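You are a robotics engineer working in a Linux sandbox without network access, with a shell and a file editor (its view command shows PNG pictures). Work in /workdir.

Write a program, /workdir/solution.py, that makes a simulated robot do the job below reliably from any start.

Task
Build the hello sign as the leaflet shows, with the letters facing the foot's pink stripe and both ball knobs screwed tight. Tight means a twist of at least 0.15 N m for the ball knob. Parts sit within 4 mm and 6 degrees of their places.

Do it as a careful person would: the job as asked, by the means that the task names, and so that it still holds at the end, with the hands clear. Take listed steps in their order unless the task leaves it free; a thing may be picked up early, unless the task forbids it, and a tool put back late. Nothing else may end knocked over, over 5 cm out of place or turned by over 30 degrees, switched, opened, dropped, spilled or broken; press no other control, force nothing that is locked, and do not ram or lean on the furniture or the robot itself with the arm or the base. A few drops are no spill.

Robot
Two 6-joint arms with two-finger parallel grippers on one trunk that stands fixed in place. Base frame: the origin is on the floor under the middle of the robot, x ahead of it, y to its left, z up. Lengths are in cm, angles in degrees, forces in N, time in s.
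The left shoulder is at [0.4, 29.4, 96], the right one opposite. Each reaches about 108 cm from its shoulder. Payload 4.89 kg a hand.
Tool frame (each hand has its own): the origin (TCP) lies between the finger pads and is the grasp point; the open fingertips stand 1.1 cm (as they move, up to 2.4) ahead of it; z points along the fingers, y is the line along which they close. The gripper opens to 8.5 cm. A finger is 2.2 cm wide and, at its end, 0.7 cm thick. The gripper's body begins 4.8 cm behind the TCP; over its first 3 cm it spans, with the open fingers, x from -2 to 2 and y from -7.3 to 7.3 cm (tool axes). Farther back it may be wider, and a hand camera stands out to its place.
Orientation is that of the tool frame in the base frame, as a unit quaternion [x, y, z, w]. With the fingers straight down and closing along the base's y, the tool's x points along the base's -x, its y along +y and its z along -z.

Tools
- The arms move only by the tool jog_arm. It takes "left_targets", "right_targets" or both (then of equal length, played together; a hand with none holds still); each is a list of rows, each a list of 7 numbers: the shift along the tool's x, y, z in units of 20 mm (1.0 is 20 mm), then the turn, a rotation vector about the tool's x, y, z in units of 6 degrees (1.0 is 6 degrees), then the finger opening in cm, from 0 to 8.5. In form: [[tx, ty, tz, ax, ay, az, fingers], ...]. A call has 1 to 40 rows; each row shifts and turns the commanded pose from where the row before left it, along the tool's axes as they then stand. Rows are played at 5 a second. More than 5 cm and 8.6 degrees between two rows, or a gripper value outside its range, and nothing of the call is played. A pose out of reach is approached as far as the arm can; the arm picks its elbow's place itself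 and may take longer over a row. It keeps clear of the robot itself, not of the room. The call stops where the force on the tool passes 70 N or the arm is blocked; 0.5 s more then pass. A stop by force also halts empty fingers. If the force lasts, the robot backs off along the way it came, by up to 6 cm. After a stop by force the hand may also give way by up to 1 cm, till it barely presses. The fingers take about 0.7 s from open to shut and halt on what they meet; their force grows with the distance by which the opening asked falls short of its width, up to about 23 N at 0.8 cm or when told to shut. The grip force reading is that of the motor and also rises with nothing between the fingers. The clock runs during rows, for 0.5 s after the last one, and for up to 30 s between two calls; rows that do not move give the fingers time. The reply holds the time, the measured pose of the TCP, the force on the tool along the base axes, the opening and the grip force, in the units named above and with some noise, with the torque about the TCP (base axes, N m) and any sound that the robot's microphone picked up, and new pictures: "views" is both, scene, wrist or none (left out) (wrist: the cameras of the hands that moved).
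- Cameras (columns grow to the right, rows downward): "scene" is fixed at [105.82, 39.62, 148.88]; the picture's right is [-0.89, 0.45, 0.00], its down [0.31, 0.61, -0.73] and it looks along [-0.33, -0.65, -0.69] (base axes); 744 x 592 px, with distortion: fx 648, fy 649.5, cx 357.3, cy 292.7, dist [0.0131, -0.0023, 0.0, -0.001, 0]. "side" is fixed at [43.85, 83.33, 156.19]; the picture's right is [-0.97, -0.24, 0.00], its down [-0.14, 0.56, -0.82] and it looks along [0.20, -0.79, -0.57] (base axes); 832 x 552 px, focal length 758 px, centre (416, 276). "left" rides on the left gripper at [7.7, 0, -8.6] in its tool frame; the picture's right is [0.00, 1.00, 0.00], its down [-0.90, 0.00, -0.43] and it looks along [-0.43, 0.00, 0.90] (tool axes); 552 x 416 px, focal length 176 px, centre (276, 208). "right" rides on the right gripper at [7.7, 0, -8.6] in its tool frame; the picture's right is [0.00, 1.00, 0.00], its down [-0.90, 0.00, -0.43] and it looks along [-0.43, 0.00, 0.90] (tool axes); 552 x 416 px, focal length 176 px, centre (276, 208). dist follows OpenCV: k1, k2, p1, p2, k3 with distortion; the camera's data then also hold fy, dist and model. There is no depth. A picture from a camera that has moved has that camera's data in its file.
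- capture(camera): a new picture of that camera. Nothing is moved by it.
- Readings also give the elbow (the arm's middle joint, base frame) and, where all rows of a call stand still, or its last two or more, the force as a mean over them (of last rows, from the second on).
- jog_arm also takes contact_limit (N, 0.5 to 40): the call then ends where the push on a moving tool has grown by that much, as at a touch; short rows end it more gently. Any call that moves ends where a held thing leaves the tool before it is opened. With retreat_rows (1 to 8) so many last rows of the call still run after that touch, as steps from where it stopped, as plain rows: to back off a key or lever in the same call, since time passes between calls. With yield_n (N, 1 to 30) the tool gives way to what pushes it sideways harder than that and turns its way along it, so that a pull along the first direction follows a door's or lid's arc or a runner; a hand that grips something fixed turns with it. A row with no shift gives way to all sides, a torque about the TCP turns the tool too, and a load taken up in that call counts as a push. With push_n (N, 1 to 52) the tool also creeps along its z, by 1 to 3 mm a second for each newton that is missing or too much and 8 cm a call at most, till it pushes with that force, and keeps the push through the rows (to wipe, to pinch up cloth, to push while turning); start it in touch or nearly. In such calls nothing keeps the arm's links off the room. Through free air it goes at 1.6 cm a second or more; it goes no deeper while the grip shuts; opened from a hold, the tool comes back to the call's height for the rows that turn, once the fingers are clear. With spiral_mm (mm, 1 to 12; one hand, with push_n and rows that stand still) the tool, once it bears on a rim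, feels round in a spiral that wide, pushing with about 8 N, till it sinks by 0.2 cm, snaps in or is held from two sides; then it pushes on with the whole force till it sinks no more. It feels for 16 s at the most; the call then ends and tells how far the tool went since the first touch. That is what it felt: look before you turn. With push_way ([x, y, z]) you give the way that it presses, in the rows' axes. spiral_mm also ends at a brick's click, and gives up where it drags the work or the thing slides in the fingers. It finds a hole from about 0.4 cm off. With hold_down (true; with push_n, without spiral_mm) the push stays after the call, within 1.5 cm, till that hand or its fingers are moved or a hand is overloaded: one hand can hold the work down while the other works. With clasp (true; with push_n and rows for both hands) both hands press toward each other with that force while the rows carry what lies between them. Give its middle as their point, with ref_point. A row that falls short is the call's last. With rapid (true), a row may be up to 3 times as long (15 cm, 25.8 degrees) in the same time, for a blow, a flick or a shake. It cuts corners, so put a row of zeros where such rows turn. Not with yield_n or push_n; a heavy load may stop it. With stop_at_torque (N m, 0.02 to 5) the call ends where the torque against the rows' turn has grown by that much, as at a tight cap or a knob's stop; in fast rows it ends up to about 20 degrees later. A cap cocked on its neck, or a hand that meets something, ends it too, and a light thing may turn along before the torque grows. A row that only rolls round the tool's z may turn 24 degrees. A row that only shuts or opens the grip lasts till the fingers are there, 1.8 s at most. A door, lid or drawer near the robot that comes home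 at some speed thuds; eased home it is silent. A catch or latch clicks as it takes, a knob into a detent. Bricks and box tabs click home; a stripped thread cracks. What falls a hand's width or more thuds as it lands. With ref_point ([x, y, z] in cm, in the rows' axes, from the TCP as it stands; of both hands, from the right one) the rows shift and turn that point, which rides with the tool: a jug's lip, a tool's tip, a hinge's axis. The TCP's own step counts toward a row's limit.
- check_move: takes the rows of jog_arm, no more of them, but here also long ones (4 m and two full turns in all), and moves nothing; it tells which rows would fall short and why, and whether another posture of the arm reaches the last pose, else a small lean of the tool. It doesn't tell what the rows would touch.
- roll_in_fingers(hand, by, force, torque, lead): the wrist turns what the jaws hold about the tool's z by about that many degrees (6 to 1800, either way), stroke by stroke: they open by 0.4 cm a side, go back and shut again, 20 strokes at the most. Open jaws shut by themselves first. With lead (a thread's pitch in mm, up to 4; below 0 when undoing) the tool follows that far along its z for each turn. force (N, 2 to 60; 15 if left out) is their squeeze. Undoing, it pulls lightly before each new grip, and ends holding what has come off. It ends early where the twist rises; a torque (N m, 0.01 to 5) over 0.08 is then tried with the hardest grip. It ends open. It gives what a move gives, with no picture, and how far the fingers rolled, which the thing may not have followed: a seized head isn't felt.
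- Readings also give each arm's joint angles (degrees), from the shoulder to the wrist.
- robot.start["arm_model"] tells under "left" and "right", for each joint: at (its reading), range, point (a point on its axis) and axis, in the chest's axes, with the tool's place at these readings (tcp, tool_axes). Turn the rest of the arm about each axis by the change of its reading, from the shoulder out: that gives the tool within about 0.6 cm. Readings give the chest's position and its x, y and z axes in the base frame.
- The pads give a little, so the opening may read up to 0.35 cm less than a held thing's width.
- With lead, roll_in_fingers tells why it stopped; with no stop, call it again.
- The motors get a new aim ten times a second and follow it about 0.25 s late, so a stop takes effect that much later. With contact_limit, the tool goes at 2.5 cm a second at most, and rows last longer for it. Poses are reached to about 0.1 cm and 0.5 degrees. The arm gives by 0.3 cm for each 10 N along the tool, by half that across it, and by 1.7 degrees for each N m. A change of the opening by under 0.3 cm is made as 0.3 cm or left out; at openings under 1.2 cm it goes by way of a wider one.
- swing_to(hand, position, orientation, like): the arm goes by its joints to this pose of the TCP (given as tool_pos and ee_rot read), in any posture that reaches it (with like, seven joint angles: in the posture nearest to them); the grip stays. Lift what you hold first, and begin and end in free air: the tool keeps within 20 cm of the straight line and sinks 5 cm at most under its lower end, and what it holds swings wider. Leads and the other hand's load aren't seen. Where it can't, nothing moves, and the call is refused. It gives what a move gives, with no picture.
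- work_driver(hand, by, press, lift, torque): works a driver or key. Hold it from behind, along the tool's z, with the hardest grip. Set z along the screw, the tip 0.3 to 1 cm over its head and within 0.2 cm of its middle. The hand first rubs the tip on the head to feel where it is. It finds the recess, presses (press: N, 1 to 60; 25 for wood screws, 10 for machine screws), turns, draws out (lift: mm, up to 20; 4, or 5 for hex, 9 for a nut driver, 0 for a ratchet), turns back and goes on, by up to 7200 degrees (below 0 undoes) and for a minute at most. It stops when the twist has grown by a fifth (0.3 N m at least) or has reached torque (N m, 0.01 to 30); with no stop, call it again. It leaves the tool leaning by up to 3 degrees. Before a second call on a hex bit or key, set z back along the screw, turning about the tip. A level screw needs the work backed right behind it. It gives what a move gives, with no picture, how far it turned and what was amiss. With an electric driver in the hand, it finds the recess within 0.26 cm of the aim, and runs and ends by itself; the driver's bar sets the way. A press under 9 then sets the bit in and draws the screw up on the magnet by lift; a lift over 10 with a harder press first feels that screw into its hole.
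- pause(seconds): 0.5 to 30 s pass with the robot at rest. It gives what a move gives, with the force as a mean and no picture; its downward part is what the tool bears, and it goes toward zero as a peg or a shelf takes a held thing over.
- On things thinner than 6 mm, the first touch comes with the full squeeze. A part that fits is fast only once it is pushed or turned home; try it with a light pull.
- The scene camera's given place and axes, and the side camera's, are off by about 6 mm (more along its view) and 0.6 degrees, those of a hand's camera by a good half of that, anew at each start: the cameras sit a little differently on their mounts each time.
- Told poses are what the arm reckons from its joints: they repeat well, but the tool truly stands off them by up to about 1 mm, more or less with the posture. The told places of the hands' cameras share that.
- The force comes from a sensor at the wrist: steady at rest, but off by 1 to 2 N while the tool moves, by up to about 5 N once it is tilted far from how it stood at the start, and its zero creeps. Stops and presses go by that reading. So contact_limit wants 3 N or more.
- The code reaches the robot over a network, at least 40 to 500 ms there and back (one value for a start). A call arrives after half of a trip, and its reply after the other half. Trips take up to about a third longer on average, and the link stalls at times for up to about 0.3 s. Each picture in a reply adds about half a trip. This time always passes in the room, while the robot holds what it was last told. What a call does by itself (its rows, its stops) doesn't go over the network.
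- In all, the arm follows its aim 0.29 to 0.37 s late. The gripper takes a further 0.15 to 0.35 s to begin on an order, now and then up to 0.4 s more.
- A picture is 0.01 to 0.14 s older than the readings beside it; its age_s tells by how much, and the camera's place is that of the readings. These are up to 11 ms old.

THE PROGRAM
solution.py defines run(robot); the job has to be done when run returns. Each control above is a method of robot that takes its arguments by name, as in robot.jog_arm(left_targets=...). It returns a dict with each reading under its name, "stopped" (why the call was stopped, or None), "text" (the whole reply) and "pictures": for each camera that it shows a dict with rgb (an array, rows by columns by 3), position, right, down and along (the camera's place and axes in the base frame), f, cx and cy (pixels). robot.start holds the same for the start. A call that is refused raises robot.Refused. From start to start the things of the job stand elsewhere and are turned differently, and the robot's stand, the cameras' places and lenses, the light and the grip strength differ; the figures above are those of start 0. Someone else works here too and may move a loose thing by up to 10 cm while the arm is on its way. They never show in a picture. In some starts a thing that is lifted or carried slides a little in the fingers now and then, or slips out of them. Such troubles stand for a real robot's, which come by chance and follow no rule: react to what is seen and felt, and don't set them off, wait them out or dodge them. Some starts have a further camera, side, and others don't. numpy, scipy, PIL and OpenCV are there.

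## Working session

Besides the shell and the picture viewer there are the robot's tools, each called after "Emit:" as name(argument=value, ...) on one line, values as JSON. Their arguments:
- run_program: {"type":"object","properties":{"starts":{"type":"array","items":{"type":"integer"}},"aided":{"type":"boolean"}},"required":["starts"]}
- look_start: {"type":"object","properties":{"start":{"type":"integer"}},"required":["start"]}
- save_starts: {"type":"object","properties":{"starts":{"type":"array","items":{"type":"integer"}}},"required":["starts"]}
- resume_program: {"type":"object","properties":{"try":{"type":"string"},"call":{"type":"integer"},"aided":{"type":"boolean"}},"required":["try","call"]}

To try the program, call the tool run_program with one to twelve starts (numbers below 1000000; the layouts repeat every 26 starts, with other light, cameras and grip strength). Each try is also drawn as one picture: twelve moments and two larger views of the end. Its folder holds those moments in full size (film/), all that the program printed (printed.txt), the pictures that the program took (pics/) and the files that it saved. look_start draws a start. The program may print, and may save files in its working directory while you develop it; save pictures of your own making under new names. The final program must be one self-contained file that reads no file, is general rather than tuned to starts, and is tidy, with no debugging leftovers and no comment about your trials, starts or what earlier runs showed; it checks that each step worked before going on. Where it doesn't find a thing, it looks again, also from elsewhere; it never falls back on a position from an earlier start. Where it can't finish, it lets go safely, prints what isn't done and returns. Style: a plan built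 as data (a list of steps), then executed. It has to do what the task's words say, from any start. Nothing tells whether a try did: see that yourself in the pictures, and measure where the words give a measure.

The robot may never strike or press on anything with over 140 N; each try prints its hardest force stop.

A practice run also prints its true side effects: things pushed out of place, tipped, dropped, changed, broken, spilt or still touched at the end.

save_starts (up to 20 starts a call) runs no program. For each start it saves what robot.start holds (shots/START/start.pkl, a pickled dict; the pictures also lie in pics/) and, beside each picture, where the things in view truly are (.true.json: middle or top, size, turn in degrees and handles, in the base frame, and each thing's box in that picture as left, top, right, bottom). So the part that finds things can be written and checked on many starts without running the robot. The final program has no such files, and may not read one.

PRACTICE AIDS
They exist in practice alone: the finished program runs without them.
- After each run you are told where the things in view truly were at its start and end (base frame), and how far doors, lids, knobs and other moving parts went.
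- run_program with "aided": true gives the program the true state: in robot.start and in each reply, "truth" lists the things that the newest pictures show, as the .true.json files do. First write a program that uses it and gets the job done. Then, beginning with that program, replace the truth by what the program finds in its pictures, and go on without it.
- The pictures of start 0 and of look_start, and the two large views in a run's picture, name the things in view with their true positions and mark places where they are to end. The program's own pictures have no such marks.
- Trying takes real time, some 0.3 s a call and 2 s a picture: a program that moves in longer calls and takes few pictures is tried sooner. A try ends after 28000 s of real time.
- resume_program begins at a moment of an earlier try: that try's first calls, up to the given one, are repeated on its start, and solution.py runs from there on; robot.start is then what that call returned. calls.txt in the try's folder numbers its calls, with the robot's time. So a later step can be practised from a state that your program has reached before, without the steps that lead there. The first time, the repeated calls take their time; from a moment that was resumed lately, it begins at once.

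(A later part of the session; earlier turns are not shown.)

```bash
cd /workdir; cat dev/a_geom.py dev/b_arm.py dev/c_kit.py
```

```text
"""Builds the HELLO sign.

Lengths are in cm and angles in degrees. A pose is a 4 x 4 matrix in the base frame.
"""
import collections
import contextlib
import functools
import itertools
from dataclasses import astuple, dataclass, field

import cv2
import numpy as np
from scipy.spatial import ConvexHull
from scipy.spatial.transform import Rotation


# ---------------------------------------------------------------- geometry

X, Y, Z = np.eye(3)


def unit(v):
    v = np.asarray(v, float)
    return v / np.maximum(np.linalg.norm(v, axis=-1, keepdims=True), 1e-12)


def pose(place=(0, 0, 0), axes=None):
    place = np.asarray(place, float)
    axes = np.eye(3) if axes is None else np.asarray(axes, float)
    out = np.zeros(np.broadcast_shapes(place.shape[:-1], axes.shape[:-2]) + (4, 4))
    out[..., :3, :3], out[..., :3, 3], out[..., 3, 3] = axes, place, 1
    return out


def shift(x=0.0, y=0.0, z=0.0):
    return pose(np.stack(np.broadcast_arrays(x, y, z), -1))


def turn(axis, degrees):
    vectors = np.radians(np.asarray(degrees, float))[..., None] * unit(axis)
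    axes = Rotation.from_rotvec(vectors.reshape(-1, 3)).as_matrix()
    return pose(axes=axes.reshape(vectors.shape + (3,)))


def aimed(place, z, y):
    """The pose at a place whose z is as given and whose y is as near as can be to the one given."""
    z = unit(z)
    x = unit(np.cross(y, z))
    return pose(place, np.stack(np.broadcast_arrays(x, np.cross(z, x), z), -1))


def inverse(frame):
    axes = np.swapaxes(frame[..., :3, :3], -1, -2)
    return pose(-(axes @ frame[..., :3, 3:])[..., 0], axes)


def carry(frame, points):
    return np.asarray(points, float) @ np.swapaxes(frame[..., :3, :3], -1, -2) + frame[..., None, :3, 3]


def twisted(frame, twist):
    """The frame shifted and turned along its own axes by six numbers (cm, radians)."""
    return frame @ pose(twist[:3], Rotation.from_rotvec(twist[3:]).as_matrix())


def twist_between(a, b):
    step = inverse(a) @ b
    return np.r_[step[:3, 3], Rotation.from_matrix(step[:3, :3]).as_rotvec()]


def apart(a, b):
    """Distance (cm) and angle (degrees) between two poses."""
    twist = twist_between(a, b)
    return np.linalg.norm(twist[:3]), np.degrees(np.linalg.norm(twist[3:]))


def between(a, b, count):
    """Poses along the straight way from a (left out) to b."""
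    share = np.arange(1, count + 1)[:, None] / count
    twist = twist_between(a, b)
    return a @ pose(share * twist[:3], Rotation.from_rotvec(share * twist[3:]).as_matrix())


def heading(direction):
    return np.degrees(np.arctan2(direction[1], direction[0]))


def grid(xs, ys, z=0.0):
    return np.stack(np.broadcast_arrays(np.asarray(xs, float)[:, None], ys, z), -1)


@dataclass
class Boxes:
    """Oriented boxes: their poses and half sizes."""
    frames: np.ndarray
    halves: np.ndarray

    @staticmethod
    def spanning(*spans):
        """Upright boxes, each given as (x0, x1, y0, y1, z0, z1)."""
        spans = np.array(spans, float).reshape(-1, 3, 2)
        return Boxes(pose(spans.mean(2)), np.abs(spans[..., 1] - spans[..., 0]) / 2)

    @staticmethod
    def joined(groups):
        groups = [Boxes.spanning(), *groups]
        return Boxes(np.concatenate([g.frames for g in groups]), np.concatenate([g.halves for g in groups]))

    def at(self, frame):
        return Boxes(frame @ self.frames, self.halves)

    def grown(self, by):
        return Boxes(self.frames, np.maximum(self.halves + by, 1e-3))

    def only(self, which):
        return Boxes(self.frames[which], self.halves[which])

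    def corners(self):
        signs = np.array(list(itertools.product((-1, 1), repeat=3)))
        return carry(self.frames, self.halves[:, None] * signs).reshape(-1, 3)

    def local(self, points):
        axes = self.frames[:, :3, :3]
        offsets = np.einsum("kij,ki->kj", axes, self.frames[:, :3, 3])
        flat = points.reshape(-1, 3) @ axes.transpose(1, 0, 2).reshape(3, -1)
        return flat.reshape(points.shape[:-1] + offsets.shape) - offsets

    def distances(self, points):
        """Distance from each point to each box; 0 inside."""
        beyond = np.maximum(np.abs(self.local(points)) - self.halves, 0)
        return np.sqrt(np.einsum("...i,...i->...", beyond, beyond))

    def hide(self, eye, points):
        """Which of a list of points have a box between them and the eye."""
        rays, starts = points - eye, self.local(eye)
        along = unit(rays) @ (self.frames[:, :3, 3] - eye).T
        n, k = np.nonzero(along * np.abs(along) > (starts ** 2).sum(1) - (self.halves ** 2).sum(1))
        way = np.einsum("nij,ni->nj", self.frames[k, :3, :3], rays[n])
        way = np.where(np.abs(way) < 1e-9, 1e-9, way)
        middle, spread = -starts[k] / way, self.halves[k] / np.abs(way)
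        enter, leave = (middle - spread).max(1), (middle + spread).min(1)
        return np.bincount(n[(enter < leave) & (enter < 1) & (leave > 0)], minlength=len(points)) > 0


NOTHING = Boxes.spanning()


def separation(frames_a, halves_a, frames_b, halves_b):
    """The widest gap between paired boxes along any separating axis; negative where they overlap."""
    back = np.swapaxes(frames_a[:, :3, :3], 1, 2)
    axes = back @ frames_b[:, :3, :3]
    offset = (back @ (frames_b[:, :3, 3:] - frames_a[:, :3, 3:]))[..., 0]
    size = np.abs(axes)
    gap_a = np.abs(offset) - halves_a - np.einsum("nij,nj->ni", size, halves_b)
    gap_b = np.abs(np.einsum("nij,ni->nj", axes, offset)) - halves_b - np.einsum("nij,ni->nj", size, halves_a)
    one, two = [1, 2, 0], [2, 0, 1]
    across = (np.abs(offset[:, two, None] * axes[:, one] - offset[:, one, None] * axes[:, two])
              - halves_a[:, one, None] * size[:, two] - halves_a[:, two, None] * size[:, one]
              - halves_b[:, None, one] * size[:, :, two] - halves_b[:, None, two] * size[:, :, one])
    length = np.sqrt(np.maximum(1 - axes ** 2, 1e-12))
    gap_c = np.where(length > 0.05, across / length, -np.inf)
    return np.maximum(np.maximum(gap_a.max(1), gap_b.max(1)), gap_c.max((1, 2)))


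def clearance(frames, halves, obstacles, enough):
    """For each of many sets of boxes, how far it stays from the obstacles, up to `enough`."""
    halves = np.broadcast_to(halves, frames.shape[:2] + (3,))
    result = np.full(len(frames), float(enough))
    if not frames.size or not len(obstacles.frames):
        return result
    centres, radii = frames[..., :3, 3], np.linalg.norm(halves, axis=-1)
    middle = centres.mean(1)
    extent = (np.linalg.norm(centres - middle[:, None], axis=-1) + radii).max(1)
    sets, others = np.nonzero(obstacles.distances(middle) < extent[:, None] + enough)
    for first in range(0, len(sets), 20000):
        n, k = sets[first:first + 20000], others[first:first + 20000]
        local = (centres[n] - obstacles.frames[k, None, :3, 3]) @ obstacles.frames[k, :3, :3]
        beyond = np.maximum(np.abs(local) - obstacles.halves[k, None], 0)
        pair, m = np.nonzero(np.einsum("...i,...i->...", beyond, beyond) < (radii[n] + enough) ** 2)
        n, k = n[pair], k[pair]
        np.minimum.at(result, n, separation(frames[n, m], halves[n, m], obstacles.frames[k], obstacles.halves[k]))
    return result


# ---------------------------------------------------------------- the robot's build

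UPPER_ARM, FOREARM, WRIST_ASIDE, WRIST_ON, HAND_LENGTH = 42.5, 39.2, 13.4, 10.0, 24.2
JOINT_LOW = np.array([-165, -90, 11, -60, 18, -173.5])
JOINT_HIGH = np.array([165, 105, 158, 268, 162, 173.5])
JOINT_SWEEP = np.radians([85, 85, 55, 30, 27, 12])
TOOL_AT_ZERO = pose(axes=[[-1, 0, 0], [0, 0, 1], [0, 1, 0]])
CAMERA_IN_TOOL = aimed((7.7, 0, -8.6), (-0.43, 0, 0.903), (-0.903, 0, -0.43))
WIDEST = 8.5
ARM_BALLS = [np.array(balls, float) for balls in (
    [(0, 13.8, z, 7.5) for z in (-27, -18, -9, 0)] + [(0, 7, 0, 7.0), (0, 0.7, 0, 7.0)],
    [(0, 0.7, z, 6.8) for z in (-31, -25, -19, -14, -9, -4.5, 0)] + [(0, 8, 0, 4.7)],
    [(x, 0, 0, 4.7) for x in (-12, -8, -4)],
    [(0, 0, z, 4.5) for z in (-26.3, -22, -18, -15)])]
ARM_RADII = np.concatenate(ARM_BALLS)[:, 3]
FOREARM_BALLS = slice(0, 14)
HAND_MARGINS = np.array([0.1] * 2 + [0.15] * 2 + [0.3] * 9)[:, None]


class Linkage:
    """One arm's kinematics, elbow up and wrist outward. The left arm is the right one's mirror image."""

    def __init__(self, side, start):
        self.side = side
        self.base = np.add(start["chest position"], start["arm_model"][side]["point"][0])
        hand = 1 if side == "right" else -1
        self.mirror = pose(self.base, np.diag([1, hand, 1]))
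        self.unmirror = np.diag([1.0, hand, 1, 1])

    def links(self, joints):
        """The frames of the turret, the elbow, the forearm's end and the wrist, and the tool's pose."""
        q = np.moveaxis(np.asarray(joints, float), -1, 0)
        turret = self.mirror @ turn(Z, q[0])
        elbow = turret @ turn(Y, q[1]) @ shift(z=UPPER_ARM)
        end = elbow @ turn(Y, q[2]) @ shift(z=FOREARM)
        wrist = end @ turn(Y, -q[3]) @ shift(WRIST_ON, WRIST_ASIDE)
        tool = wrist @ turn(X, -q[4]) @ turn(Y, q[5]) @ TOOL_AT_ZERO @ shift(z=HAND_LENGTH) @ self.unmirror
        return turret, elbow, end, wrist, tool

    def tool(self, joints):
        return self.links(joints)[-1]

    def solve(self, tools):
        """Joint angles for tool poses, and whether each pose is within reach."""
        local = inverse(self.mirror) @ tools @ self.unmirror
        wrist = local[..., :3, 3] - HAND_LENGTH * local[..., :3, 2]
        out = np.sqrt(np.maximum(wrist[..., 0] ** 2 + wrist[..., 1] ** 2 - WRIST_ASIDE ** 2, 1e-9))
        swing = np.arctan2(wrist[..., 1], wrist[..., 0]) - np.arctan2(WRIST_ASIDE, out)
        m = turn(Z, -np.degrees(swing)) @ local @ inverse(TOOL_AT_ZERO)
        pitch = np.arctan2(-m[..., 0, 1], -m[..., 2, 1])
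        bend = np.arccos(np.clip(m[..., 1, 1], -1, 1))
        roll = np.arctan2(-m[..., 1, 0], m[..., 1, 2])
        far, high = out - WRIST_ON * np.cos(pitch), wrist[..., 2] + WRIST_ON * np.sin(pitch)
        cosine = (far ** 2 + high ** 2 - UPPER_ARM ** 2 - FOREARM ** 2) / (2 * UPPER_ARM * FOREARM)
        elbow = np.arccos(np.clip(cosine, -1, 1))
        shoulder = np.arctan2(far, high) - np.arctan2(FOREARM * np.sin(elbow), UPPER_ARM + FOREARM * np.cos(elbow))
        joints = np.degrees(np.stack([swing, shoulder, elbow, shoulder + elbow - pitch, bend, roll], -1))
        joints[..., 3] = (joints[..., 3] + 76) % 360 - 76
        return joints, ((joints >= JOINT_LOW) & (joints <= JOINT_HIGH)).all(-1)

    def balls(self, links):
        """The middles of the balls that stand for the arm."""
        return np.concatenate([carry(frame, balls[:, :3]) for frame, balls in zip(links[1:], ARM_BALLS)], -2)

    def boxes(self, joints, gap):
        """The whole arm and its hand as boxes."""
        links = self.links(joints)
        turret, elbow = links[0][:3, 3], links[1][:3, 3]
        upper_arm = np.linspace(turret, elbow, 6) + 13.8 * links[0][:3, 1]
        middles, radii = np.vstack([self.balls(links), upper_arm]), np.r_[ARM_RADII, [6.5] * 6]
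        return Boxes.joined([Boxes(pose(middles), np.outer(radii, [0.9] * 3)),
                             hand_shape(round(float(gap), 1)).grown(0.1).at(links[-1])])


def fingertip(gap):
    """How far the fingertips stand ahead of the TCP at an opening."""
    return np.sqrt(5.7 ** 2 - (np.asarray(gap) / 2 - 0.55) ** 2) - 3.27


@functools.lru_cache(None)
def hand_shape(gap):
    """The hand as boxes in the tool frame; the pads come first."""
    tip, inner = float(fingertip(gap)), gap / 2
    spans = [(1.1, 0.7, 3.75, 0.0), (0.8, 1.25, 4.2, 0.7), (1.4, 3.1, 5.4, 3.8)]
    fingers = Boxes.spanning(*[(-x, x, side * inner, side * (inner + y), tip - back, tip - front)
                               for x, y, back, front in spans for side in (-1, 1)])
    ends = np.array([(0, inner + 2.5, tip - 5), (0, min(5.9 + 0.15 * gap, 6.6), -6.2 - 0.29 * gap)])
    ends = np.array([ends * (1, -1, 1), ends])
    along = ends[:, 1] - ends[:, 0]
    levers = Boxes(aimed(ends.mean(1), along, X), np.tile([0.6, 1.4, np.linalg.norm(along[0]) / 2 + 0.5], (2, 1)))
    body = Boxes.spanning((-1.95, 1.95, -inner - 1.6, inner + 1.6, -6.5, tip - 4.1), (-2, 2, -6.4, 6.4, -9.7, -6.0),
                          (-3.75, 3.75, -3.9, 3.9, -14, -7.9), (-5.6, -3, -1.8, 1.8, -12, -8),
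                          (3.7, 9.9, -1.3, 1.3, -12.4, -8.1))
    return Boxes.joined([fingers, levers, body])


# ---------------------------------------------------------------- the kit

HUES = {  # how a colour differs from the table's: direction and its spread, least and most strength
    "table": (0, 999, -1, 0.14), "white": (-135, 45, 0.13, 0.75), "pale": (80, 45, 0.1, 0.55), "brown": (35, 30, 0.22, 1.15),
    "gold": (76, 19, 0.36, 9), "orange": (25, 19, 0.62, 9), "pink": (-37, 20, 0.38, 1.8), "red": (-10, 16, 0.75, 9),
    "teal": (-172, 19, 0.65, 9), "blue": (-130, 20, 0.5, 9), "purple": (-78, 21, 0.45, 9), "green": (160, 40, 0.2, 1.3)}
SHADES = {  # how a patch differs from what is round it: weights of its red, green, blue and weakest channel
    "bright": (0.67, 0.67, 0.67, 0), "dark": (-0.67, -0.67, -0.67, 0), "whiter": (0, 0, 0, 1.3),
    "yellower": (0, 1.3, -1.3, 0), "redder": (2, -2, 0, 0)}
COLOURS = [*HUES, *SHADES]


def slab(*span):
    return Boxes.spanning(span).corners()


def rings(place, *levels):
    """Points on circles round an upright line, each given by its height and radius."""
    return np.vstack([place + Z * z + 1.01 * radius * turn(Z, np.arange(0, 360, 22.5))[:, :3, 0] for z, radius in levels])


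class Look:
    """What a thing looks like: convex patches, each of one colour. The first one's is the thing's own."""

    def __init__(self, *patches):
        self.colour = COLOURS.index(patches[0][0])
        self.colours = np.array([COLOURS.index(colour) for colour, _ in patches])
        self.middles = np.array([points.mean(0) for _, points in patches])
        hulls = [ConvexHull(points) for _, points in patches]
        planes = [np.unique(hull.equations.round(5), axis=0) for hull in hulls]
        self.planes, self.firsts = np.vstack(planes), np.cumsum([0, *map(len, planes)])[:-1]
        samples = []
        for number, hull in enumerate(hulls):
            for face, corner in zip(*np.nonzero(hull.neighbors > np.arange(hull.nsimplex)[:, None])):
                normals = hull.equations[[face, hull.neighbors[face, corner]], :3]
                a, b = hull.points[np.delete(hull.simplices[face], corner)]
                count = int(min(np.linalg.norm(b - a) / 0.3, 40)) + 1
                if normals[0] @ normals[1] < 0.9999 and np.linalg.norm(b - a) > 0.06:
                    samples += [(a + (b - a) * (n + 0.5) / count, (b - a) / count, normals, number) for n in range(count)]
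        self.points, self.steps, self.normals, self.patches = map(np.array, zip(*samples))

    def outline(self, eye):
        """The samples that lie on the patches' outlines as seen from a place, and that the thing itself leaves free."""
        front = np.einsum("nki,ni->nk", self.normals, eye - self.points) > 0
        rim = np.flatnonzero(front[:, 0] != front[:, 1])
        slope = (self.points[rim] - eye) @ self.planes[:, :3].T
        share = -(self.planes @ (*eye, 1) + 0.004) / np.where(slope == 0, 1e-9, slope)
        enter = np.maximum.reduceat(np.where(slope < 0, share, -np.inf), self.firsts, 1)
        leave = np.minimum.reduceat(np.where(slope < 0, np.inf, share), self.firsts, 1)
        alike = self.colours[self.patches[rim], None] == self.colours
        return rim[~((enter < leave) & (leave > 0) & (alike | (enter < 1))).any(1)]


@dataclass
class Grasps:
    """Ways to hold a part: the tool's pose in the part's frame, the width held, and how little it is liked."""
    tools: np.ndarray
    widths: np.ndarray
    costs: np.ndarray

    @staticmethod
    def joined(groups):
        return Grasps(*(np.concatenate(column) for column in zip(*map(astuple, groups))))


def pinches(points, across, width, inward, angles, beyond, cost=0.0):
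    """Grasps that close along `across`, come along `inward` turned by each angle, and pass each point by `beyond`."""
    tools, costs = [], []
    for point, angle, side in itertools.product(points, angles, (1, -1)):
        way = turn(across, angle)[:3, :3] @ inward
        depth = beyond(angle) if callable(beyond) else beyond
        tools.append(aimed(point + way * (depth - fingertip(width)), way, side * across))
        costs.append(cost(angle) if callable(cost) else cost)
    return Grasps(np.array(tools), np.full(len(tools), width), np.array(costs, float))


def down_to(floor):
    """For slanted fingers, how far they may pass a point so that their lower corner ends `floor` beyond it."""
    return lambda angle: (floor - 1.1 * abs(np.sin(np.radians(angle)))) / max(np.cos(np.radians(angle)), 0.5)


def by_slant(per_degree, straight=0.0):
    return lambda angle: straight + per_degree * abs(angle)


@dataclass(eq=False)
class Kind:
    """A sort of thing.

    `alike` are the turns that leave it the same, `twins` those that leave its outline the same; `rests` are the ways
    to set it down on the table, and `lies` the ways in which it may be found there. `telltale` is the place that tells
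    the twins apart, and `face` the side from which that is seen best.
    """
    name: str
    boxes: Boxes
    look: Look
    grasps: Grasps = None
    alike: np.ndarray = field(default_factory=lambda: np.eye(4)[None])
    twins: np.ndarray = field(default_factory=lambda: np.eye(4)[None])
    rests: tuple = ()
    lies: tuple = (np.eye(4),)
    telltale: tuple = None
    face: tuple = (0, 0, 0)

    def __post_init__(self):
        self.middle = self.boxes.frames[0, :3, 3]
        self.telltale = self.middle if self.telltale is None else self.telltale
        if self.grasps is not None and np.abs(self.boxes.corners()).max() > 3:    # long enough to meet the hand
            hands = [hand_shape(width + 0.2).at(tool) for tool, width in zip(self.grasps.tools, self.grasps.widths)]
            room = clearance(np.array([hand.frames for hand in hands]), np.array([hand.halves for hand in hands]),
                             self.boxes, 1)
            self.grasps = Grasps(*(column[room > 0.05] for column in astuple(self.grasps)))


SLANTS = (-60, -45, -30, -15, 0, 15, 30, 45, 60)
ANY_TURN = turn(Z, np.arange(0, 360, 15))
HALF_TURN = turn(Z, [0, 180])
FLIPS = np.concatenate([HALF_TURN, turn(X, 180) @ HALF_TURN])
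TABLE_TOP = 74.0

TABLE = Kind("table", Boxes.spanning((0, 70, 0, 200, -5, 0)),
             Look(*[(colour, slab(0, 65, 0, 130, -0.01, 0)) for colour in ("table", "bright")]))

BOARD = turn(Y, 30)
LEAFLET = Kind("leaflet", Boxes.spanning((-0.2, 6, -21.2, 21.2, 0, 30.2)).at(BOARD),
               Look(("white", carry(BOARD, slab(0, 0.05, -21, 21, 0, 29.7)))))

FOOT = Kind(
    "foot", Boxes.spanning((-10, 10, -4, 4, 0, 4)),
    Look(("white", slab(-10, 10, -4, 4, 0, 4)), ("bright", slab(-10, 10, -4, 4, 3.99, 4.01)),
         ("redder", slab(-6, 6, -4.02, -4, 1.65, 2.35)),
         *[("dark", slab(x - 1.03, x + 1.03, -1.23, 1.23, 4.01, 4.02)) for x in (-4, 4)],
         *[("dark", rings((x, y, 0), (4.01, 0.34), (4.02, 0.34))) for x, y in ((-8, 2.1), (-8, -2.1), (8, 0))]),
    Grasps.joined([pinches([(x, 0, 2.6)], Y, 8.0, -Z, SLANTS[1:-1], 0.8, abs(x)) for x in (-1.5, 0, 1.5)]),
    twins=HALF_TURN)

BLOCK_HOLES = (-2.75, 2.75)
BLOCK = Kind(
    "tulip block", Boxes.spanning((-10.8, 10.8, -2.5, 2.5, 0, 3.2)),
    Look(("pale", slab(-10.8, 10.8, -2.5, 2.5, 0, 3.2)), ("bright", slab(-10.8, 10.8, -2.5, 2.5, 3.19, 3.21)),
         *[("dark", rings((x, 0, 0), (3.21, 0.34), (3.22, 0.34))) for x in BLOCK_HOLES]),
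    alike=HALF_TURN)

HOLDER = Kind(
    "tile holder", Boxes.spanning((-11, 11, -4.4, 4.4, 0, 1.0), *[
        (x - 1.0, x + 1.0, y - 0.6, y + 0.6, 1.0, 2.3) for x in np.arange(-2, 3) * 4.6 for y in (-3.8, 3.8)]),
    Look(("pale", slab(-11, 11, -4.4, 4.4, 0, 1.0)), ("bright", slab(-11, 11, -4.4, 4.4, 0.99, 1.01))),
    alike=HALF_TURN)

POST = Kind(
    "post", Boxes.spanning((-1, 1, -1.2, 1.2, 0, 22.5), (-0.6, -0.1, -0.25, 0.25, 22.5, 24.7)),
    Look(("brown", slab(-1, 0.25, -1.2, 1.2, 0, 22.5)),
         *[("brown", slab(0.2, 1, 0.4 * side, 1.2 * side, 0, 22.5)) for side in (-1, 1)],
         ("yellower", rings((-0.35, 0, 0), (22.5, 0.26), (24.6, 0.26)))),
    Grasps.joined(
        [pinches([(0, 0, z)], X, 2.0, side * Y, SLANTS, down_to(0.95), abs(z - 14) / 12)
         for z in (6, 10, 14, 17, 20) for side in (1, -1)]
        + [pinches([(0, 0, z)], Y, 2.4, side * X, SLANTS, down_to(0.75), abs(z - 14) / 12)
           for z in (10, 14, 19) for side in (1, -1)]
        + [pinches([(0, 0, 21.3)], Y, 2.4, -Z, (-30, -15, 0, 15, 30), 0.5)]),
    twins=shift(z=11.25) @ FLIPS @ shift(z=-11.25),
    rests=tuple(shift(z=1.2) @ turn(X, angle) @ shift(z=-12) for angle in (90, -90)),
    lies=(shift(z=1.2) @ turn(X, 90) @ shift(z=-11.25), shift(z=1) @ turn(Y, 90) @ shift(z=-11.25)),
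    telltale=(-0.35, 0, 23), face=(0, 0, 0.4))

TILE_RESTS = (shift(z=1.9), shift(z=0.6) @ turn(X, -90))
TILE_GRASPS = Grasps.joined(
    [pinches([(0, -0.1, 0.6)], Y, 1.4, -Z, SLANTS, by_slant(-0.015, 1.0), by_slant(0.03)),
     pinches([(0, -0.1, -0.6)], Y, 1.4, Z, SLANTS, by_slant(-0.015, 1.0), 1.0),
     pinches([(1.0, -0.1, 0)], Y, 1.4, -X, (-45, -30, 0, 30, 45), 0.7, 1.0),
     pinches([(-1.0, -0.1, 0)], Y, 1.4, X, (-45, -30, 0, 30, 45), 0.7, 1.0),
     pinches([(2.3, -0.1, 1.0)], Y, 1.4, -Z, (38, 48), 0.8, 2.5),
     pinches([(-2.3, -0.1, 1.0)], Y, 1.4, -Z, (-38, -48), 0.8, 2.5),
     pinches([(0, 0, 0)], X, 7.4, Y, SLANTS, down_to(0.45), 1.5),
     pinches([(0, 0, 0)], X, 7.4, -Y, SLANTS, down_to(0.45), 1.5),
     pinches([(0, 0, 0)], X, 7.4, -Z, (-15, 0, 15), 0.3, 1.5),
     pinches([(0, 0, 0)], Z, 3.8, Y, (-45, -30, 0, 30, 45), down_to(0.45), 1.0),
     pinches([(0, 0, 0)], Z, 3.8, -Y, (-45, -30, 0, 30, 45), down_to(0.45), 1.0)])


def tile(letter, colour, strokes, symmetric=False):
    """A letter tile; each stroke of its letter is given by its corners (x, z)."""
    return Kind(
        f"letter {letter}", Boxes.spanning((-2.9, 2.9, -0.8, 0.6, -1.9, 1.9), (-3.7, 3.7, -0.33, 0.33, -1.9, 1.9)),
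        Look((colour, slab(-2.9, 2.9, -0.6, 0.6, -1.9, 1.9)), (colour, slab(-3.7, 3.7, -0.33, 0.33, -1.9, 1.9)),
             *[("whiter", np.array([(x, y, z) for x, z in stroke for y in (-0.8, -0.6)])) for stroke in strokes]),
        TILE_GRASPS, twins=HALF_TURN if symmetric else FLIPS, rests=TILE_RESTS,
        lies=TILE_RESTS, face=(0, -1, 0))


def bar(x0, x1, z0, z1):
    return list(itertools.product((x0, x1), (z0, z1)))


STEM, BASE = bar(-1.08, -0.46, -1.35, 1.35), bar(-0.5, 1.05, -1.35, -0.74)
TILE_H = tile("H", "pink", [STEM, bar(0.46, 1.08, -1.35, 1.35), bar(-0.5, 0.5, -0.3, 0.3)], symmetric=True)
TILE_E = tile("E", "teal", [STEM, BASE, bar(-0.5, 1.05, 0.74, 1.35), bar(-0.5, 0.75, -0.3, 0.3)])
TILE_L = tile("L", "blue", [STEM, BASE])
TILE_O = tile("O", "orange", [[turn(Z, angle + end)[:2, 0] * size for end in (-24, 24)
                               for size in ((0.66, 0.8), (1.3, 1.44))] for angle in range(0, 360, 45)], symmetric=True)

RAIL = Kind(
    "rail", Boxes.spanning((-6, 6, -1.3, 1.3, -0.6, 0.6)),
    Look(("brown", slab(-6, 6, -1.3, 1.3, -0.6, 0.6)), ("dark", slab(-0.62, 0.62, -0.5, 0.5, 0.6, 0.61)),
         *[("dark", rings((x, 0, 0), (0.6, 0.35), (0.61, 0.35))) for x in (-4.35, 4.35)]),
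    Grasps.joined([pinches([(x, 0, 0)], Y, 2.6, -Z, SLANTS[1:-1], down_to(0.4), by_slant(0.02, abs(x) / 3))
                   for x in (-4.5, -2.5, 0, 2.5, 4.5)]),
    alike=HALF_TURN, rests=(shift(z=0.6),), lies=(shift(z=0.6), shift(z=1.3) @ turn(X, 90)))

KNOB_RESTS = (shift(z=1.35) @ turn(Y, -75), shift(z=1.9))
KNOB_UP = KNOB_RESTS[0][2, :3]
KNOB = Kind(
    "knob", Boxes.spanning((-1, 1, -1, 1, -1, 1), (-0.7, 0.7, -0.7, 0.7, -1.9, 0)),
    Look(("gold", rings(0, *[(1.35 * np.sin(a), 1.35 * np.cos(a)) for a in np.radians(np.arange(-60, 81, 20))])),
         ("gold", rings(0, (-1.9, 0.9), (-0.9, 0.9)))),
    Grasps.joined([pinches([(0, 0, 0)], Y, 2.7, -Z, np.arange(0, 76, 12.5), 0.6)]
                  + [pinches([(0, 0, 0)], unit(Y + skew * Z), 2.7, unit(skew * Y - Z), (50, 75), 0.6, 0.8)
                     for skew in (-0.2, 0.2)]
                  + [pinches([-0.3 * np.sign(across[2]) * across], across, 3.3, -KNOB_UP, (-57, -47, -35, 0, 35, 47, 57), 0.5, 30)
                     for across in turn(KNOB_UP, [30, 54, 78, 102, 126, 150])[:, :3, 1]]),
    alike=ANY_TURN, twins=turn(KNOB_UP, np.arange(0, 360, 30)), rests=KNOB_RESTS, lies=KNOB_RESTS)

LOBE = np.vstack([carry(shift(0.8, 0, 3.5) @ turn(X, 90), rings(0, (-0.6, 1), (0.6, 1))), slab(0, 0.2, -0.6, 0.6, 1.3, 2)])
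FLAT_HEART = shift(z=0.7) @ turn(X, 90) @ shift(z=-3)
HEART = Kind(
    "heart", Boxes.spanning((-1.8, 1.8, -0.6, 0.6, 1.1, 4.5), (-0.6, 0.6, -0.5, 0.5, 0, 1.1)),
    Look(("red", LOBE), ("red", LOBE * (-1, 1, 1)), ("red", slab(-1.1, 1.1, -0.8, 0.8, 1.1, 1.3))),
    Grasps.joined([pinches([(0, 0, 3.2)], Y, 1.2, -Z, np.arange(-60, 61, 7.5), 0.7, by_slant(0.02)),
                   pinches([(0, 0, 3.4)], X, 3.6, -Z, np.arange(-60, 61, 7.5), 0.7, 1.0)]),
    alike=HALF_TURN, rests=(FLAT_HEART,), lies=(shift(z=2.1), FLAT_HEART))


def tulip(name, colour, length):
    head = length - 1.2
    lying = shift(z=1.2) @ turn(Y, 90 - np.degrees(0.9 / head)) @ shift(z=-head)
    return Kind(
        f"{name} tulip", Boxes.spanning((-1.2, 1.2, -1.2, 1.2, head - 1.2, length), (-0.3, 0.3, -0.3, 0.3, 0, head)),
        Look((colour, rings(Z * length, (-3.1, 0.35), (-2.35, 0.95), (-1.3, 1.05), (0, 0.85))),
             ("green", rings(0, (0, 0.3), (length - 3.1, 0.3)))),
        Grasps.joined([pinches([(0, 0, head - 3.9)], Y, 0.6, -Z, (-75, -60, -45, 45, 60, 75), 0.8),
                       pinches([(0, 0, head)], Y, 2.4, -Z, SLANTS, 0.8, 1.5),
                       pinches([(0, 0, head)], Y, 2.4, -Z, (45, 60), 0.2, 2.0)]),
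        alike=ANY_TURN, rests=(lying,), lies=(shift(z=0.6), lying))


TULIPS = RED_TULIP, PURPLE_TULIP, YELLOW_TULIP = (
    tulip("red", "red", 15.4), tulip("purple", "purple", 12.9), tulip("yellow", "gold", 10.4))
TILES = (TILE_H, TILE_E, TILE_L, TILE_O)
PARTS = (POST, *TILES, RAIL, KNOB, HEART, *TULIPS)
```

```bash
cd /workdir; cat dev/f_see.py
```

```text
# ---------------------------------------------------------------- seeing

HUE_TABLE = np.array(list(HUES.values()), np.float32)
SHADE_TABLE = np.array(list(SHADES.values()), np.float32)
BRIGHT = COLOURS.index("bright")
ON_TABLE = (2, 2, 0.002, 0.02, 0.02, 15)      # how far a pose may be off: three shifts, three turns
ANY_WAY = (2, 2, 1, 8, 8, 15)
TOPS = (1.0, 3.2, 4.0)                        # of the holder, the block and the foot, on which a part may lie
PLAIN = 14.0                                  # by this much one way of lying has to lead all others


@dataclass(eq=False)
class Thing:
    kind: Kind
    pose: np.ndarray = None
    sure: bool = False      # it is plain how it lies
    seated: bool = False    # it has been built in

    @property
    def boxes(self):
        return self.kind.boxes.at(self.pose)

    @property
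    def middle(self):
        return carry(self.pose, [self.kind.middle])[0]


@dataclass(eq=False)
class Camera:
    """How far a camera may be off its told pose, and how far it was found to be."""
    spread: tuple
    error: np.ndarray = field(default_factory=lambda: np.zeros(6))


def tone(rgb):
    """Pixel values on a scale on which a change of light is a shift."""
    return np.log((rgb + 10) / (295 - rgb))


def hue(rgb):
    return -np.diff(tone(rgb), axis=-1)


class View:
    """A picture, its camera's geometry, and the robot's parts that stood in it."""

    def __init__(self, picture, camera, robot_boxes):
        self.camera = camera
        self.robot_boxes = robot_boxes.only(robot_boxes.distances(np.array(picture["position"])) > 0.5)
        self.rgb = cv2.GaussianBlur(picture["rgb"].astype(np.float32), (0, 0), 0.5)
        axes = np.stack([picture[name] for name in ("right", "down", "along")], 1)
        self.told = pose(picture["position"], Rotation.from_matrix(axes).as_matrix())
        self.focal = np.array([picture["f"], picture.get("fy", picture["f"])])
        self.centre = np.array([picture["cx"], picture["cy"]]) - 0.5
        self.distortion = picture.get("dist", np.zeros(5))
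        self.table_hue = np.array([0.4, 0.46], np.float32)

    @property
    def frame(self):
        return twisted(self.told, self.camera.error)

    def project(self, points):
        """Pixel places and depths of points, and which of them fall into the picture."""
        local = carry(inverse(self.frame), points)
        depth = local[..., 2]
        x, y = np.moveaxis(local[..., :2] / np.maximum(depth, 1e-3)[..., None], -1, 0)
        k1, k2, p1, p2, k3 = self.distortion
        r = x * x + y * y
        gain = 1 + r * (k1 + r * (k2 + r * k3))
        pixels = self.centre + self.focal * np.stack([x * gain + 2 * p1 * x * y + p2 * (r + 2 * x * x),
                                                      y * gain + 2 * p2 * x * y + p1 * (r + 2 * y * y)], -1)
        inside = (pixels > 3).all(-1) & (pixels < np.array(self.rgb.shape[1::-1]) - 4).all(-1) & (r < 6) & (depth > 2)
        return pixels, depth, inside

    def shows(self, points, blinds):
        """Which points are in the picture with neither the robot nor one of the blinds before them."""
        shown = self.project(points)[2]
        shown[shown] = ~Boxes.joined([self.robot_boxes, blinds]).hide(self.frame[:3, 3], points[shown])
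        return shown

    def colours(self, pixels):
        """The picture's colours at a table of pixel places."""
        return cv2.remap(self.rgb, pixels.astype(np.float32), None, cv2.INTER_LINEAR, borderMode=cv2.BORDER_REPLICATE)

    def balance(self, points, blinds):
        """Takes the table's hue from points of its top."""
        pixels = self.project(points[self.shows(points, blinds)])[0]
        if len(pixels) > 30:
            rgb = self.colours(pixels[None])[0]
            hues, usable = hue(rgb), (rgb[:, 0] > 45) & (rgb[:, 0] < 250)
            for width in (0.25, 0.12, 0.08, 0.08):
                weights = usable * np.exp(-((hues - self.table_hue) ** 2).sum(1) / (2 * width ** 2))
                self.table_hue = np.float32((weights @ hues + self.table_hue) / (weights.sum() + 1))

    def evidence(self, rgb, colours):
        """How much a table of pixels speaks for the colour given for each of its rows."""
        colours = np.broadcast_to(colours, rgb.shape[:1])[:, None]
        direction, spread, least, most = np.moveaxis(HUE_TABLE[np.minimum(colours, len(HUES) - 1)], -1, 0)
        a, b = np.moveaxis(hue(rgb) - self.table_hue, -1, 0)
        strength, off = np.hypot(a, b), (np.degrees(np.arctan2(b, a)) - direction + 180) % 360 - 180
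        own = (np.clip(0.5 + (strength - least) / np.abs(least) * 1.4, 0, 1) * np.clip(0.5 + 2 * (1 - strength / most), 0, 1)
               * np.clip((rgb.max(-1) - 12) / 16, 0, 1) / (1 + np.square(np.square(off / spread))))
        channels = tone(np.dstack([rgb, rgb.min(-1)]))
        return np.where(colours < len(HUES), own, (channels * SHADE_TABLE[np.maximum(colours - len(HUES), 0)]).sum(-1))


class Outline:
    """Samples along what a view should show of a thing's outlines."""

    def __init__(self, thing, view, blinds):
        look, frame = thing.kind.look, view.frame
        eye = carry(inverse(thing.pose), frame[None, :3, 3])[0]
        rim = look.outline(eye)
        rim = rim[view.shows(carry(thing.pose, look.points[rim]), blinds)]
        patches, rays = look.patches[rim], look.points[rim] - eye
        across = np.cross(rays, look.steps[rim])
        inward = np.einsum("ni,ni->n", look.middles[patches] - eye, unit(across))
        outward = unit(across) * -np.sign(inward)[:, None] @ thing.pose[:3, :3].T
        flat = outward @ frame[:3, :2]
        self.view, self.colours, self.patches = view, look.colours[patches], patches
        self.points = carry(thing.pose, look.points[rim])
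        self.pixels, depths, _ = view.project(self.points)
        self.normals = unit(flat)
        self.gains = outward * (view.focal[0] / depths / np.linalg.norm(flat, axis=1))[:, None]
        lengths = np.linalg.norm(across, axis=1) * view.focal[0] / depths / np.linalg.norm(rays, axis=1)
        self.halves = np.abs(inward) * np.linalg.norm(self.gains, axis=1)
        self.weights = np.minimum(lengths / 3, 1) * np.clip(self.halves - 0.6, 0, 1)

    def profiles(self, offsets):
        rgb = self.view.colours(self.pixels[:, None] + offsets[..., None] * self.normals[:, None])
        return rgb, self.view.evidence(rgb, self.colours)

    def matches(self):
        """How well each sample parts its patch's colour from another one, from -1 to 1."""
        if not len(self.points):
            return np.zeros(0)
        depths = np.clip(self.halves, 1, np.maximum(2, 0.25 * np.linalg.norm(self.gains, axis=1)))
        evidence = self.profiles(depths[:, None] * (-1, 1))[1]
        return np.clip(evidence[:, 0] - evidence[:, 1], -1, 1)

    def edges(self, reach):
        """How far out from each sample its edge lies in the picture (pixels), and how plain that edge is."""
        stride = max(0.5, reach / 8)
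        offsets = stride * np.arange(-int(reach / stride) - 4, int(reach / stride) + 5)
        rgb, evidence = self.profiles(offsets)
        slope = np.linalg.norm(rgb[:, 2:] - rgb[:, :-2], axis=-1)
        spans = np.lib.stride_tricks.sliding_window_view(evidence, 3, 1).mean(-1)
        step = np.clip(spans[:, :-6] - spans[:, 6:], 0, 1)
        before, slope, after, offsets = slope[:, 2:-4], slope[:, 3:-3], slope[:, 4:-2], offsets[4:-4]
        contrast = slope / (slope + 0.08 * rgb[:, 4:-4].mean(-1) + 4)
        plain = step * contrast * ((slope >= before) & (slope > after))
        best = np.arange(len(plain)), (plain / (1 + (offsets / reach) ** 2)).argmax(1)
        bend = np.maximum(2 * slope[best] - before[best] - after[best], 1e-6)
        return offsets[best[1]] + stride * np.clip((after[best] - before[best]) / bend / 2, -0.5, 0.5), plain[best]


def in_radians(spread):
    return np.r_[spread[:3], np.radians(spread[3:])]


def fit(things, views, blinds, spread, reaches=(6, 4, 2.5, 2), axes=None, cameras=()):
    """Moves things, and corrects cameras, till the outlines lie on the views' edges.

    `blinds` gives what may hide a thing. `spread` tells how far each may be off, along `axes` (a pose) if given, else
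    along the base's axes at its middle.
    """
    anchors = [pose(thing.middle) if axes is None else axes for thing in things]
    held = [inverse(anchor) @ thing.pose for anchor, thing in zip(anchors, things)]
    state = np.array([np.zeros(6)] * len(things) + [camera.error for camera in cameras])
    stiffness = np.concatenate([in_radians(spread)] * len(things) + [in_radians(c.spread) for c in cameras]) ** -2.0

    def moments(frame, outline):
        gains = outline.gains @ frame[:3, :3]
        return np.hstack([gains, np.cross(carry(inverse(frame), outline.points), gains)])

    for reach in reaches:
        rows, offsets, weights = [np.zeros((0, state.size))], [[]], [[]]
        for number, thing in enumerate(things):
            before = blinds(thing)
            for outline in (Outline(thing, view, before) for view in views):
                if len(outline.points):
                    slopes = np.zeros((len(outline.points), *state.shape))
                    slopes[:, number] = moments(anchors[number] @ pose(state[number, :3]), outline)
                    if outline.view.camera in cameras:
                        slopes[:, len(things) + cameras.index(outline.view.camera)] = -moments(outline.view.frame, outline)
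                    offset, plain = outline.edges(reach)
                    rows.append(slopes.reshape(len(slopes), -1))
                    offsets.append(offset)
                    weights.append(plain * outline.weights)
        rows, offsets, weights = map(np.concatenate, (rows, offsets, weights))
        step = np.zeros(state.size)
        for width in reach * np.array([1, 0.5, 0.3, 0.25]):
            trusted = rows.T * weights / (1 + ((offsets - rows @ step) / width) ** 2) ** 2
            step = np.linalg.solve(trusted @ rows + np.diag(stiffness), trusted @ offsets - stiffness * state.ravel())
        state += step.reshape(state.shape)
        for thing, anchor, hold, twist in zip(things, anchors, held, state):
            thing.pose = twisted(anchor, twist) @ hold
        for camera, error in zip(cameras, state[len(things):]):
            camera.error = error.copy()


def agreement(thing, views, blinds):
    """Per patch, how much of a thing's outlines the views should show, and how much of that they bear out."""
    totals = np.zeros((2, len(thing.kind.look.colours)))
    for view in views:
        outline = Outline(thing, view, blinds)
        np.add.at(totals[0], outline.patches, outline.weights)
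        np.add.at(totals[1], outline.patches, outline.weights * outline.matches())
    return totals


# ---------------------------------------------------------------- finding things

def sample(views, points, colour, blinds):
    """For each view, the evidence for a colour at a table of points; NaN where it does not show them."""
    return np.array([np.where(view.shows(points, blinds), view.evidence(view.colours(view.project(points)[0]), colour),
                              np.nan) for view in views])


def rises(light, least, most):
    """Summed over the views, by how much each row of their samples is brighter just after it than just before."""
    light = np.pad(light, ((0, 0), (2, 2), (0, 0)), constant_values=np.nan)
    rise = np.minimum(light[:, 3:-1], light[:, 4:]) - np.maximum(light[:, :-4], light[:, 1:-3])
    return np.nan_to_num(np.clip(rise, 0, most) - least).sum(0)


def find_table(views):
    """The table's near right corner. Its top is brighter than what lies beyond its front edge and its end."""
    span = np.arange(-130.0, 131)
    light = sample(views, grid(span, span, TABLE_TOP), BRIGHT, NOTHING).astype(np.float32)
    out, along = np.arange(25.0, 90), np.arange(-110.0, 110)
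    lines = []
    for angle in range(-70, 71):
        cells = np.float32(carry(turn(Z, angle), grid(out, along))[..., 1::-1] - span[0])
        turned = np.array([cv2.remap(one, cells, None, cv2.INTER_NEAREST, borderValue=np.nan) for one in light])
        runs = np.cumsum(rises(turned, 0.5, 1.5)[:, ::-1], 1)
        gains = (runs - np.minimum.accumulate(runs, 1))[:, ::-1]
        row = gains.max(1).argmax()
        lines.append((gains.max(), angle, out[row], gains[row]))
    _, angle, front, gains = max(lines)
    edge = shift(z=TABLE_TOP) @ turn(Z, angle) @ shift(x=front)
    for view in views:
        view.balance(carry(edge, grid(np.arange(2.0, 36), along[gains.argmax()] + np.arange(5.0, 70))), NOTHING)
    return Thing(TABLE, to_table_end(edge, along, views, 0.4 * gains))


def to_table_end(edge, ends, views, bonus=0.0):
    """Slides a pose along the table's front edge to where the table ends."""
    points = carry(edge, grid(np.arange(1.0, 45), ends).swapaxes(0, 1))
    rise = sum(rises(sample(views, points, colour, NOTHING), 0.03, 0.5) for colour in (BRIGHT, TABLE.look.colour))
    return edge @ shift(y=ends[(rise.sum(1) + bonus).argmax()])


def guesses(kind, views, table, blinds, area, count=3, cell=0.5):
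    """Poses in which a kind of thing best covers its colour, as the views agree on it; the likeliest first."""
    xs, ys = np.arange(*area[:2], cell), np.arange(*area[2:], cell)
    span = cell * np.arange(-1, 1.001, 1 / int(np.abs(kind.boxes.corners()).max() / cell + 5))
    span *= len(span) // 2
    beside = np.max([top * (blinds.distances(carry(table, grid(xs, ys, top - 0.1))).min(-1) == 0) for top in TOPS], 0)
    beside = cv2.dilate(beside, np.ones((7, 7)))
    found = []
    for lie, floor in itertools.product(kind.lies, (0 * beside, beside)):
        middle = Thing(kind, lie).middle
        if floor.any() and (kind not in PARTS or kind.boxes.at(lie).corners()[:, 2].min() > 0.3):
            continue
        evidence = sample(views, carry(table, grid(xs, ys, floor + middle[2])), kind.look.colour, blinds)
        level = np.float32(np.nansum(evidence, 0) / (np.isfinite(evidence).sum(0) + 0.7))
        turned = turn(Z, np.arange(0, 360 if kind in TULIPS else 180, 6))
        turned = turned @ shift(-middle[0], -middle[1]) @ lie
        scores = []
        for frame in turned:
            away = kind.boxes.at(frame).distances(grid(span, span, middle[2])).min(-1)
            inside, ring = away < 0.05, (away > 0.4) & (away < 1.4)
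            kernel = np.float32(inside / inside.sum() - 0.7 * ring / ring.sum())
            scores.append(cv2.filter2D(level, -1, kernel, borderType=cv2.BORDER_CONSTANT))
        best, which = np.max(scores, 0) * (floor >= floor.any()), np.argmax(scores, 0)
        for _ in range(count):
            i, j = np.unravel_index(best.argmax(), best.shape)
            found.append((best[i, j], table @ shift(xs[i], ys[j], floor[i, j]) @ turned[which[i, j]]))
            best[np.hypot(xs[:, None] - xs[i], ys - ys[j]) < 3] = -1
    found.sort(key=lambda pair: -pair[0])
    return [frame for score, frame in found if score > max(0.55 * found[0][0], 0.08)]


def merit(thing, views, blinds):
    expected, borne = agreement(thing, views, blinds).sum(1)
    return borne - 0.35 * expected


def likeness(thing, views, blinds):
    """How much of a thing's outlines the views should show, and which share of that they bear out."""
    expected, borne = agreement(thing, views, blinds).sum(1)
    return expected, borne / (expected + 1)


def find_leaflet(views, table):
    """The leaflet on its stand, at the back of the table's end."""
    tries = [Thing(LEAFLET, table @ shift(x, 27)) for x in (36, 39, 42, 45)]
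    for leaflet in tries:
        fit([leaflet], views, lambda _: NOTHING, (5, 0.1, 0.002, 0.02, 0.02, 8), (16, 10, 6, 4))
        ys = np.arange(-36.0, 36.1, 0.5)
        board = np.insert(grid(ys, np.arange(0.5, 20))[..., :2], 0, 0, -1)
        white = sample(views, carry(leaflet.pose @ BOARD, board), LEAFLET.look.colour, NOTHING)
        white = np.nansum(white, (0, 2)) / (np.isfinite(white).sum((0, 2)) + 1)
        window = np.r_[[-1] * 4, [1] * 4, [0.05] * 77, [1] * 4, [-1] * 4]
        leaflet.pose = leaflet.pose @ shift(y=ys[np.convolve(white, window, "valid").argmax() + len(window) // 2])
        fit([leaflet], views, lambda _: NOTHING, ON_TABLE, (8, 5, 3))
    return max(tries, key=lambda leaflet: merit(leaflet, views, NOTHING))


def sharpest(views, thing, blinds, count=6):
    """The views that show most of a thing."""
    return sorted(views, key=lambda view: -Outline(thing, view, blinds).weights.sum())[:count]


def differ(kind, a, b):
    return min(apart(a @ like, b)[1] for like in kind.alike) > 45


def ways(thing, views, blinds):
    """The thing in each turn that has the same outline, with its merit; the likeliest first."""
    twins = [Thing(thing.kind, thing.pose @ twin) for twin in thing.kind.twins]
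    on_its_head = [thing.kind in TILES and twin.pose[2, 2] < -0.5 for twin in twins]
    merits = [merit(twin, views, blinds) - 1.5 * PLAIN * odd for twin, odd in zip(twins, on_its_head)]
    return sorted(zip(merits, twins), key=lambda pair: -pair[0])


def overlaps(thing, others):
    """Whether much of a thing would be inside of others."""
    body = thing.boxes.only([0])
    return (others.distances(body.grown(-0.4 * body.halves).corners()).min(1, initial=1) < 0.05).mean() > 0.2


def leanings(kind, frame):
    """A pose, and that pose tipped and turned to each side."""
    middle = pose(Thing(kind, frame).middle) @ turn(Z, heading(frame[:3, np.abs(frame[2, :3]).argmin()]))
    tips = [shift(z=0.3) @ turn(axis, angle) for axis in (X, Y, Z) for angle in (-24, 24)]
    return [frame, *(middle @ tips @ inverse(middle) @ frame)]


def place_among(kind, frames, views, blinds):
    """The ways in which a thing may lie near one of several poses, with their merits; the likeliest first."""
    def fitted(frame, spread, reaches):
        thing = Thing(kind, frame)
        fit([thing], views, lambda _: blinds, spread, reaches)
        return ways(thing, views, blinds)

    level = [way for frame in frames for way in fitted(fitted(frame, ON_TABLE, (8, 5, 3))[0][1].pose, ON_TABLE, (3, 2))]
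    level.sort(key=lambda pair: -pair[0])
    if kind not in PARTS:
        return level
    best, thing = level[0]
    expected, share = likeness(thing, views, blinds)
    starts = [thing.pose, *(leaning for frame in frames[:4] if share < 0.55 for leaning in leanings(kind, frame))]
    leaning = max((fitted(start, ANY_WAY, (8, 5, 4)) for start in starts), key=lambda ranked: ranked[0][0])
    leaning = fitted(leaning[0][1].pose, ANY_WAY, (5, 3, 2))
    corners = leaning[0][1].boxes.only([0]).corners()
    sunk = corners[:, 2].min() < TABLE_TOP - 0.4 or blinds.grown(-0.4).distances(corners).min() == 0
    return leaning if leaning[0][0] > best + 0.25 * abs(best) + 0.12 * expected and not sunk else level


def find(kind, views, table, blinds, hints=(), area=(-3, 60, -3, 90)):
    """The thing of a kind that the views bear out best, or None; and by how much its turn leads any other."""
    frames, found = [*hints, *guesses(kind, views, table, blinds, area)], []
    while frames:
        spot = Thing(kind, frames[0])
        here = [np.linalg.norm((Thing(kind, frame).middle - spot.middle)[:2]) < 2.5 for frame in frames]
        ranked = place_among(kind, list(itertools.compress(frames, here)), sharpest(views, spot, blinds), blinds)
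        frames = [frame for frame, taken in zip(frames, here) if not taken]
        best, thing = ranked[0]
        lead = best - max((score for score, other in ranked if differ(kind, thing.pose, other.pose)), default=0)
        found.append((0 if overlaps(thing, blinds) else likeness(thing, views, blinds)[1], thing, lead))
        if found[-1][0] > 0.7:
            break
    share, thing, lead = max(found, key=lambda entry: entry[0], default=(0, None, 0))
    return (thing, lead * (share > 0.45 or kind in TULIPS)) if share > 0.25 else (None, 0)
```

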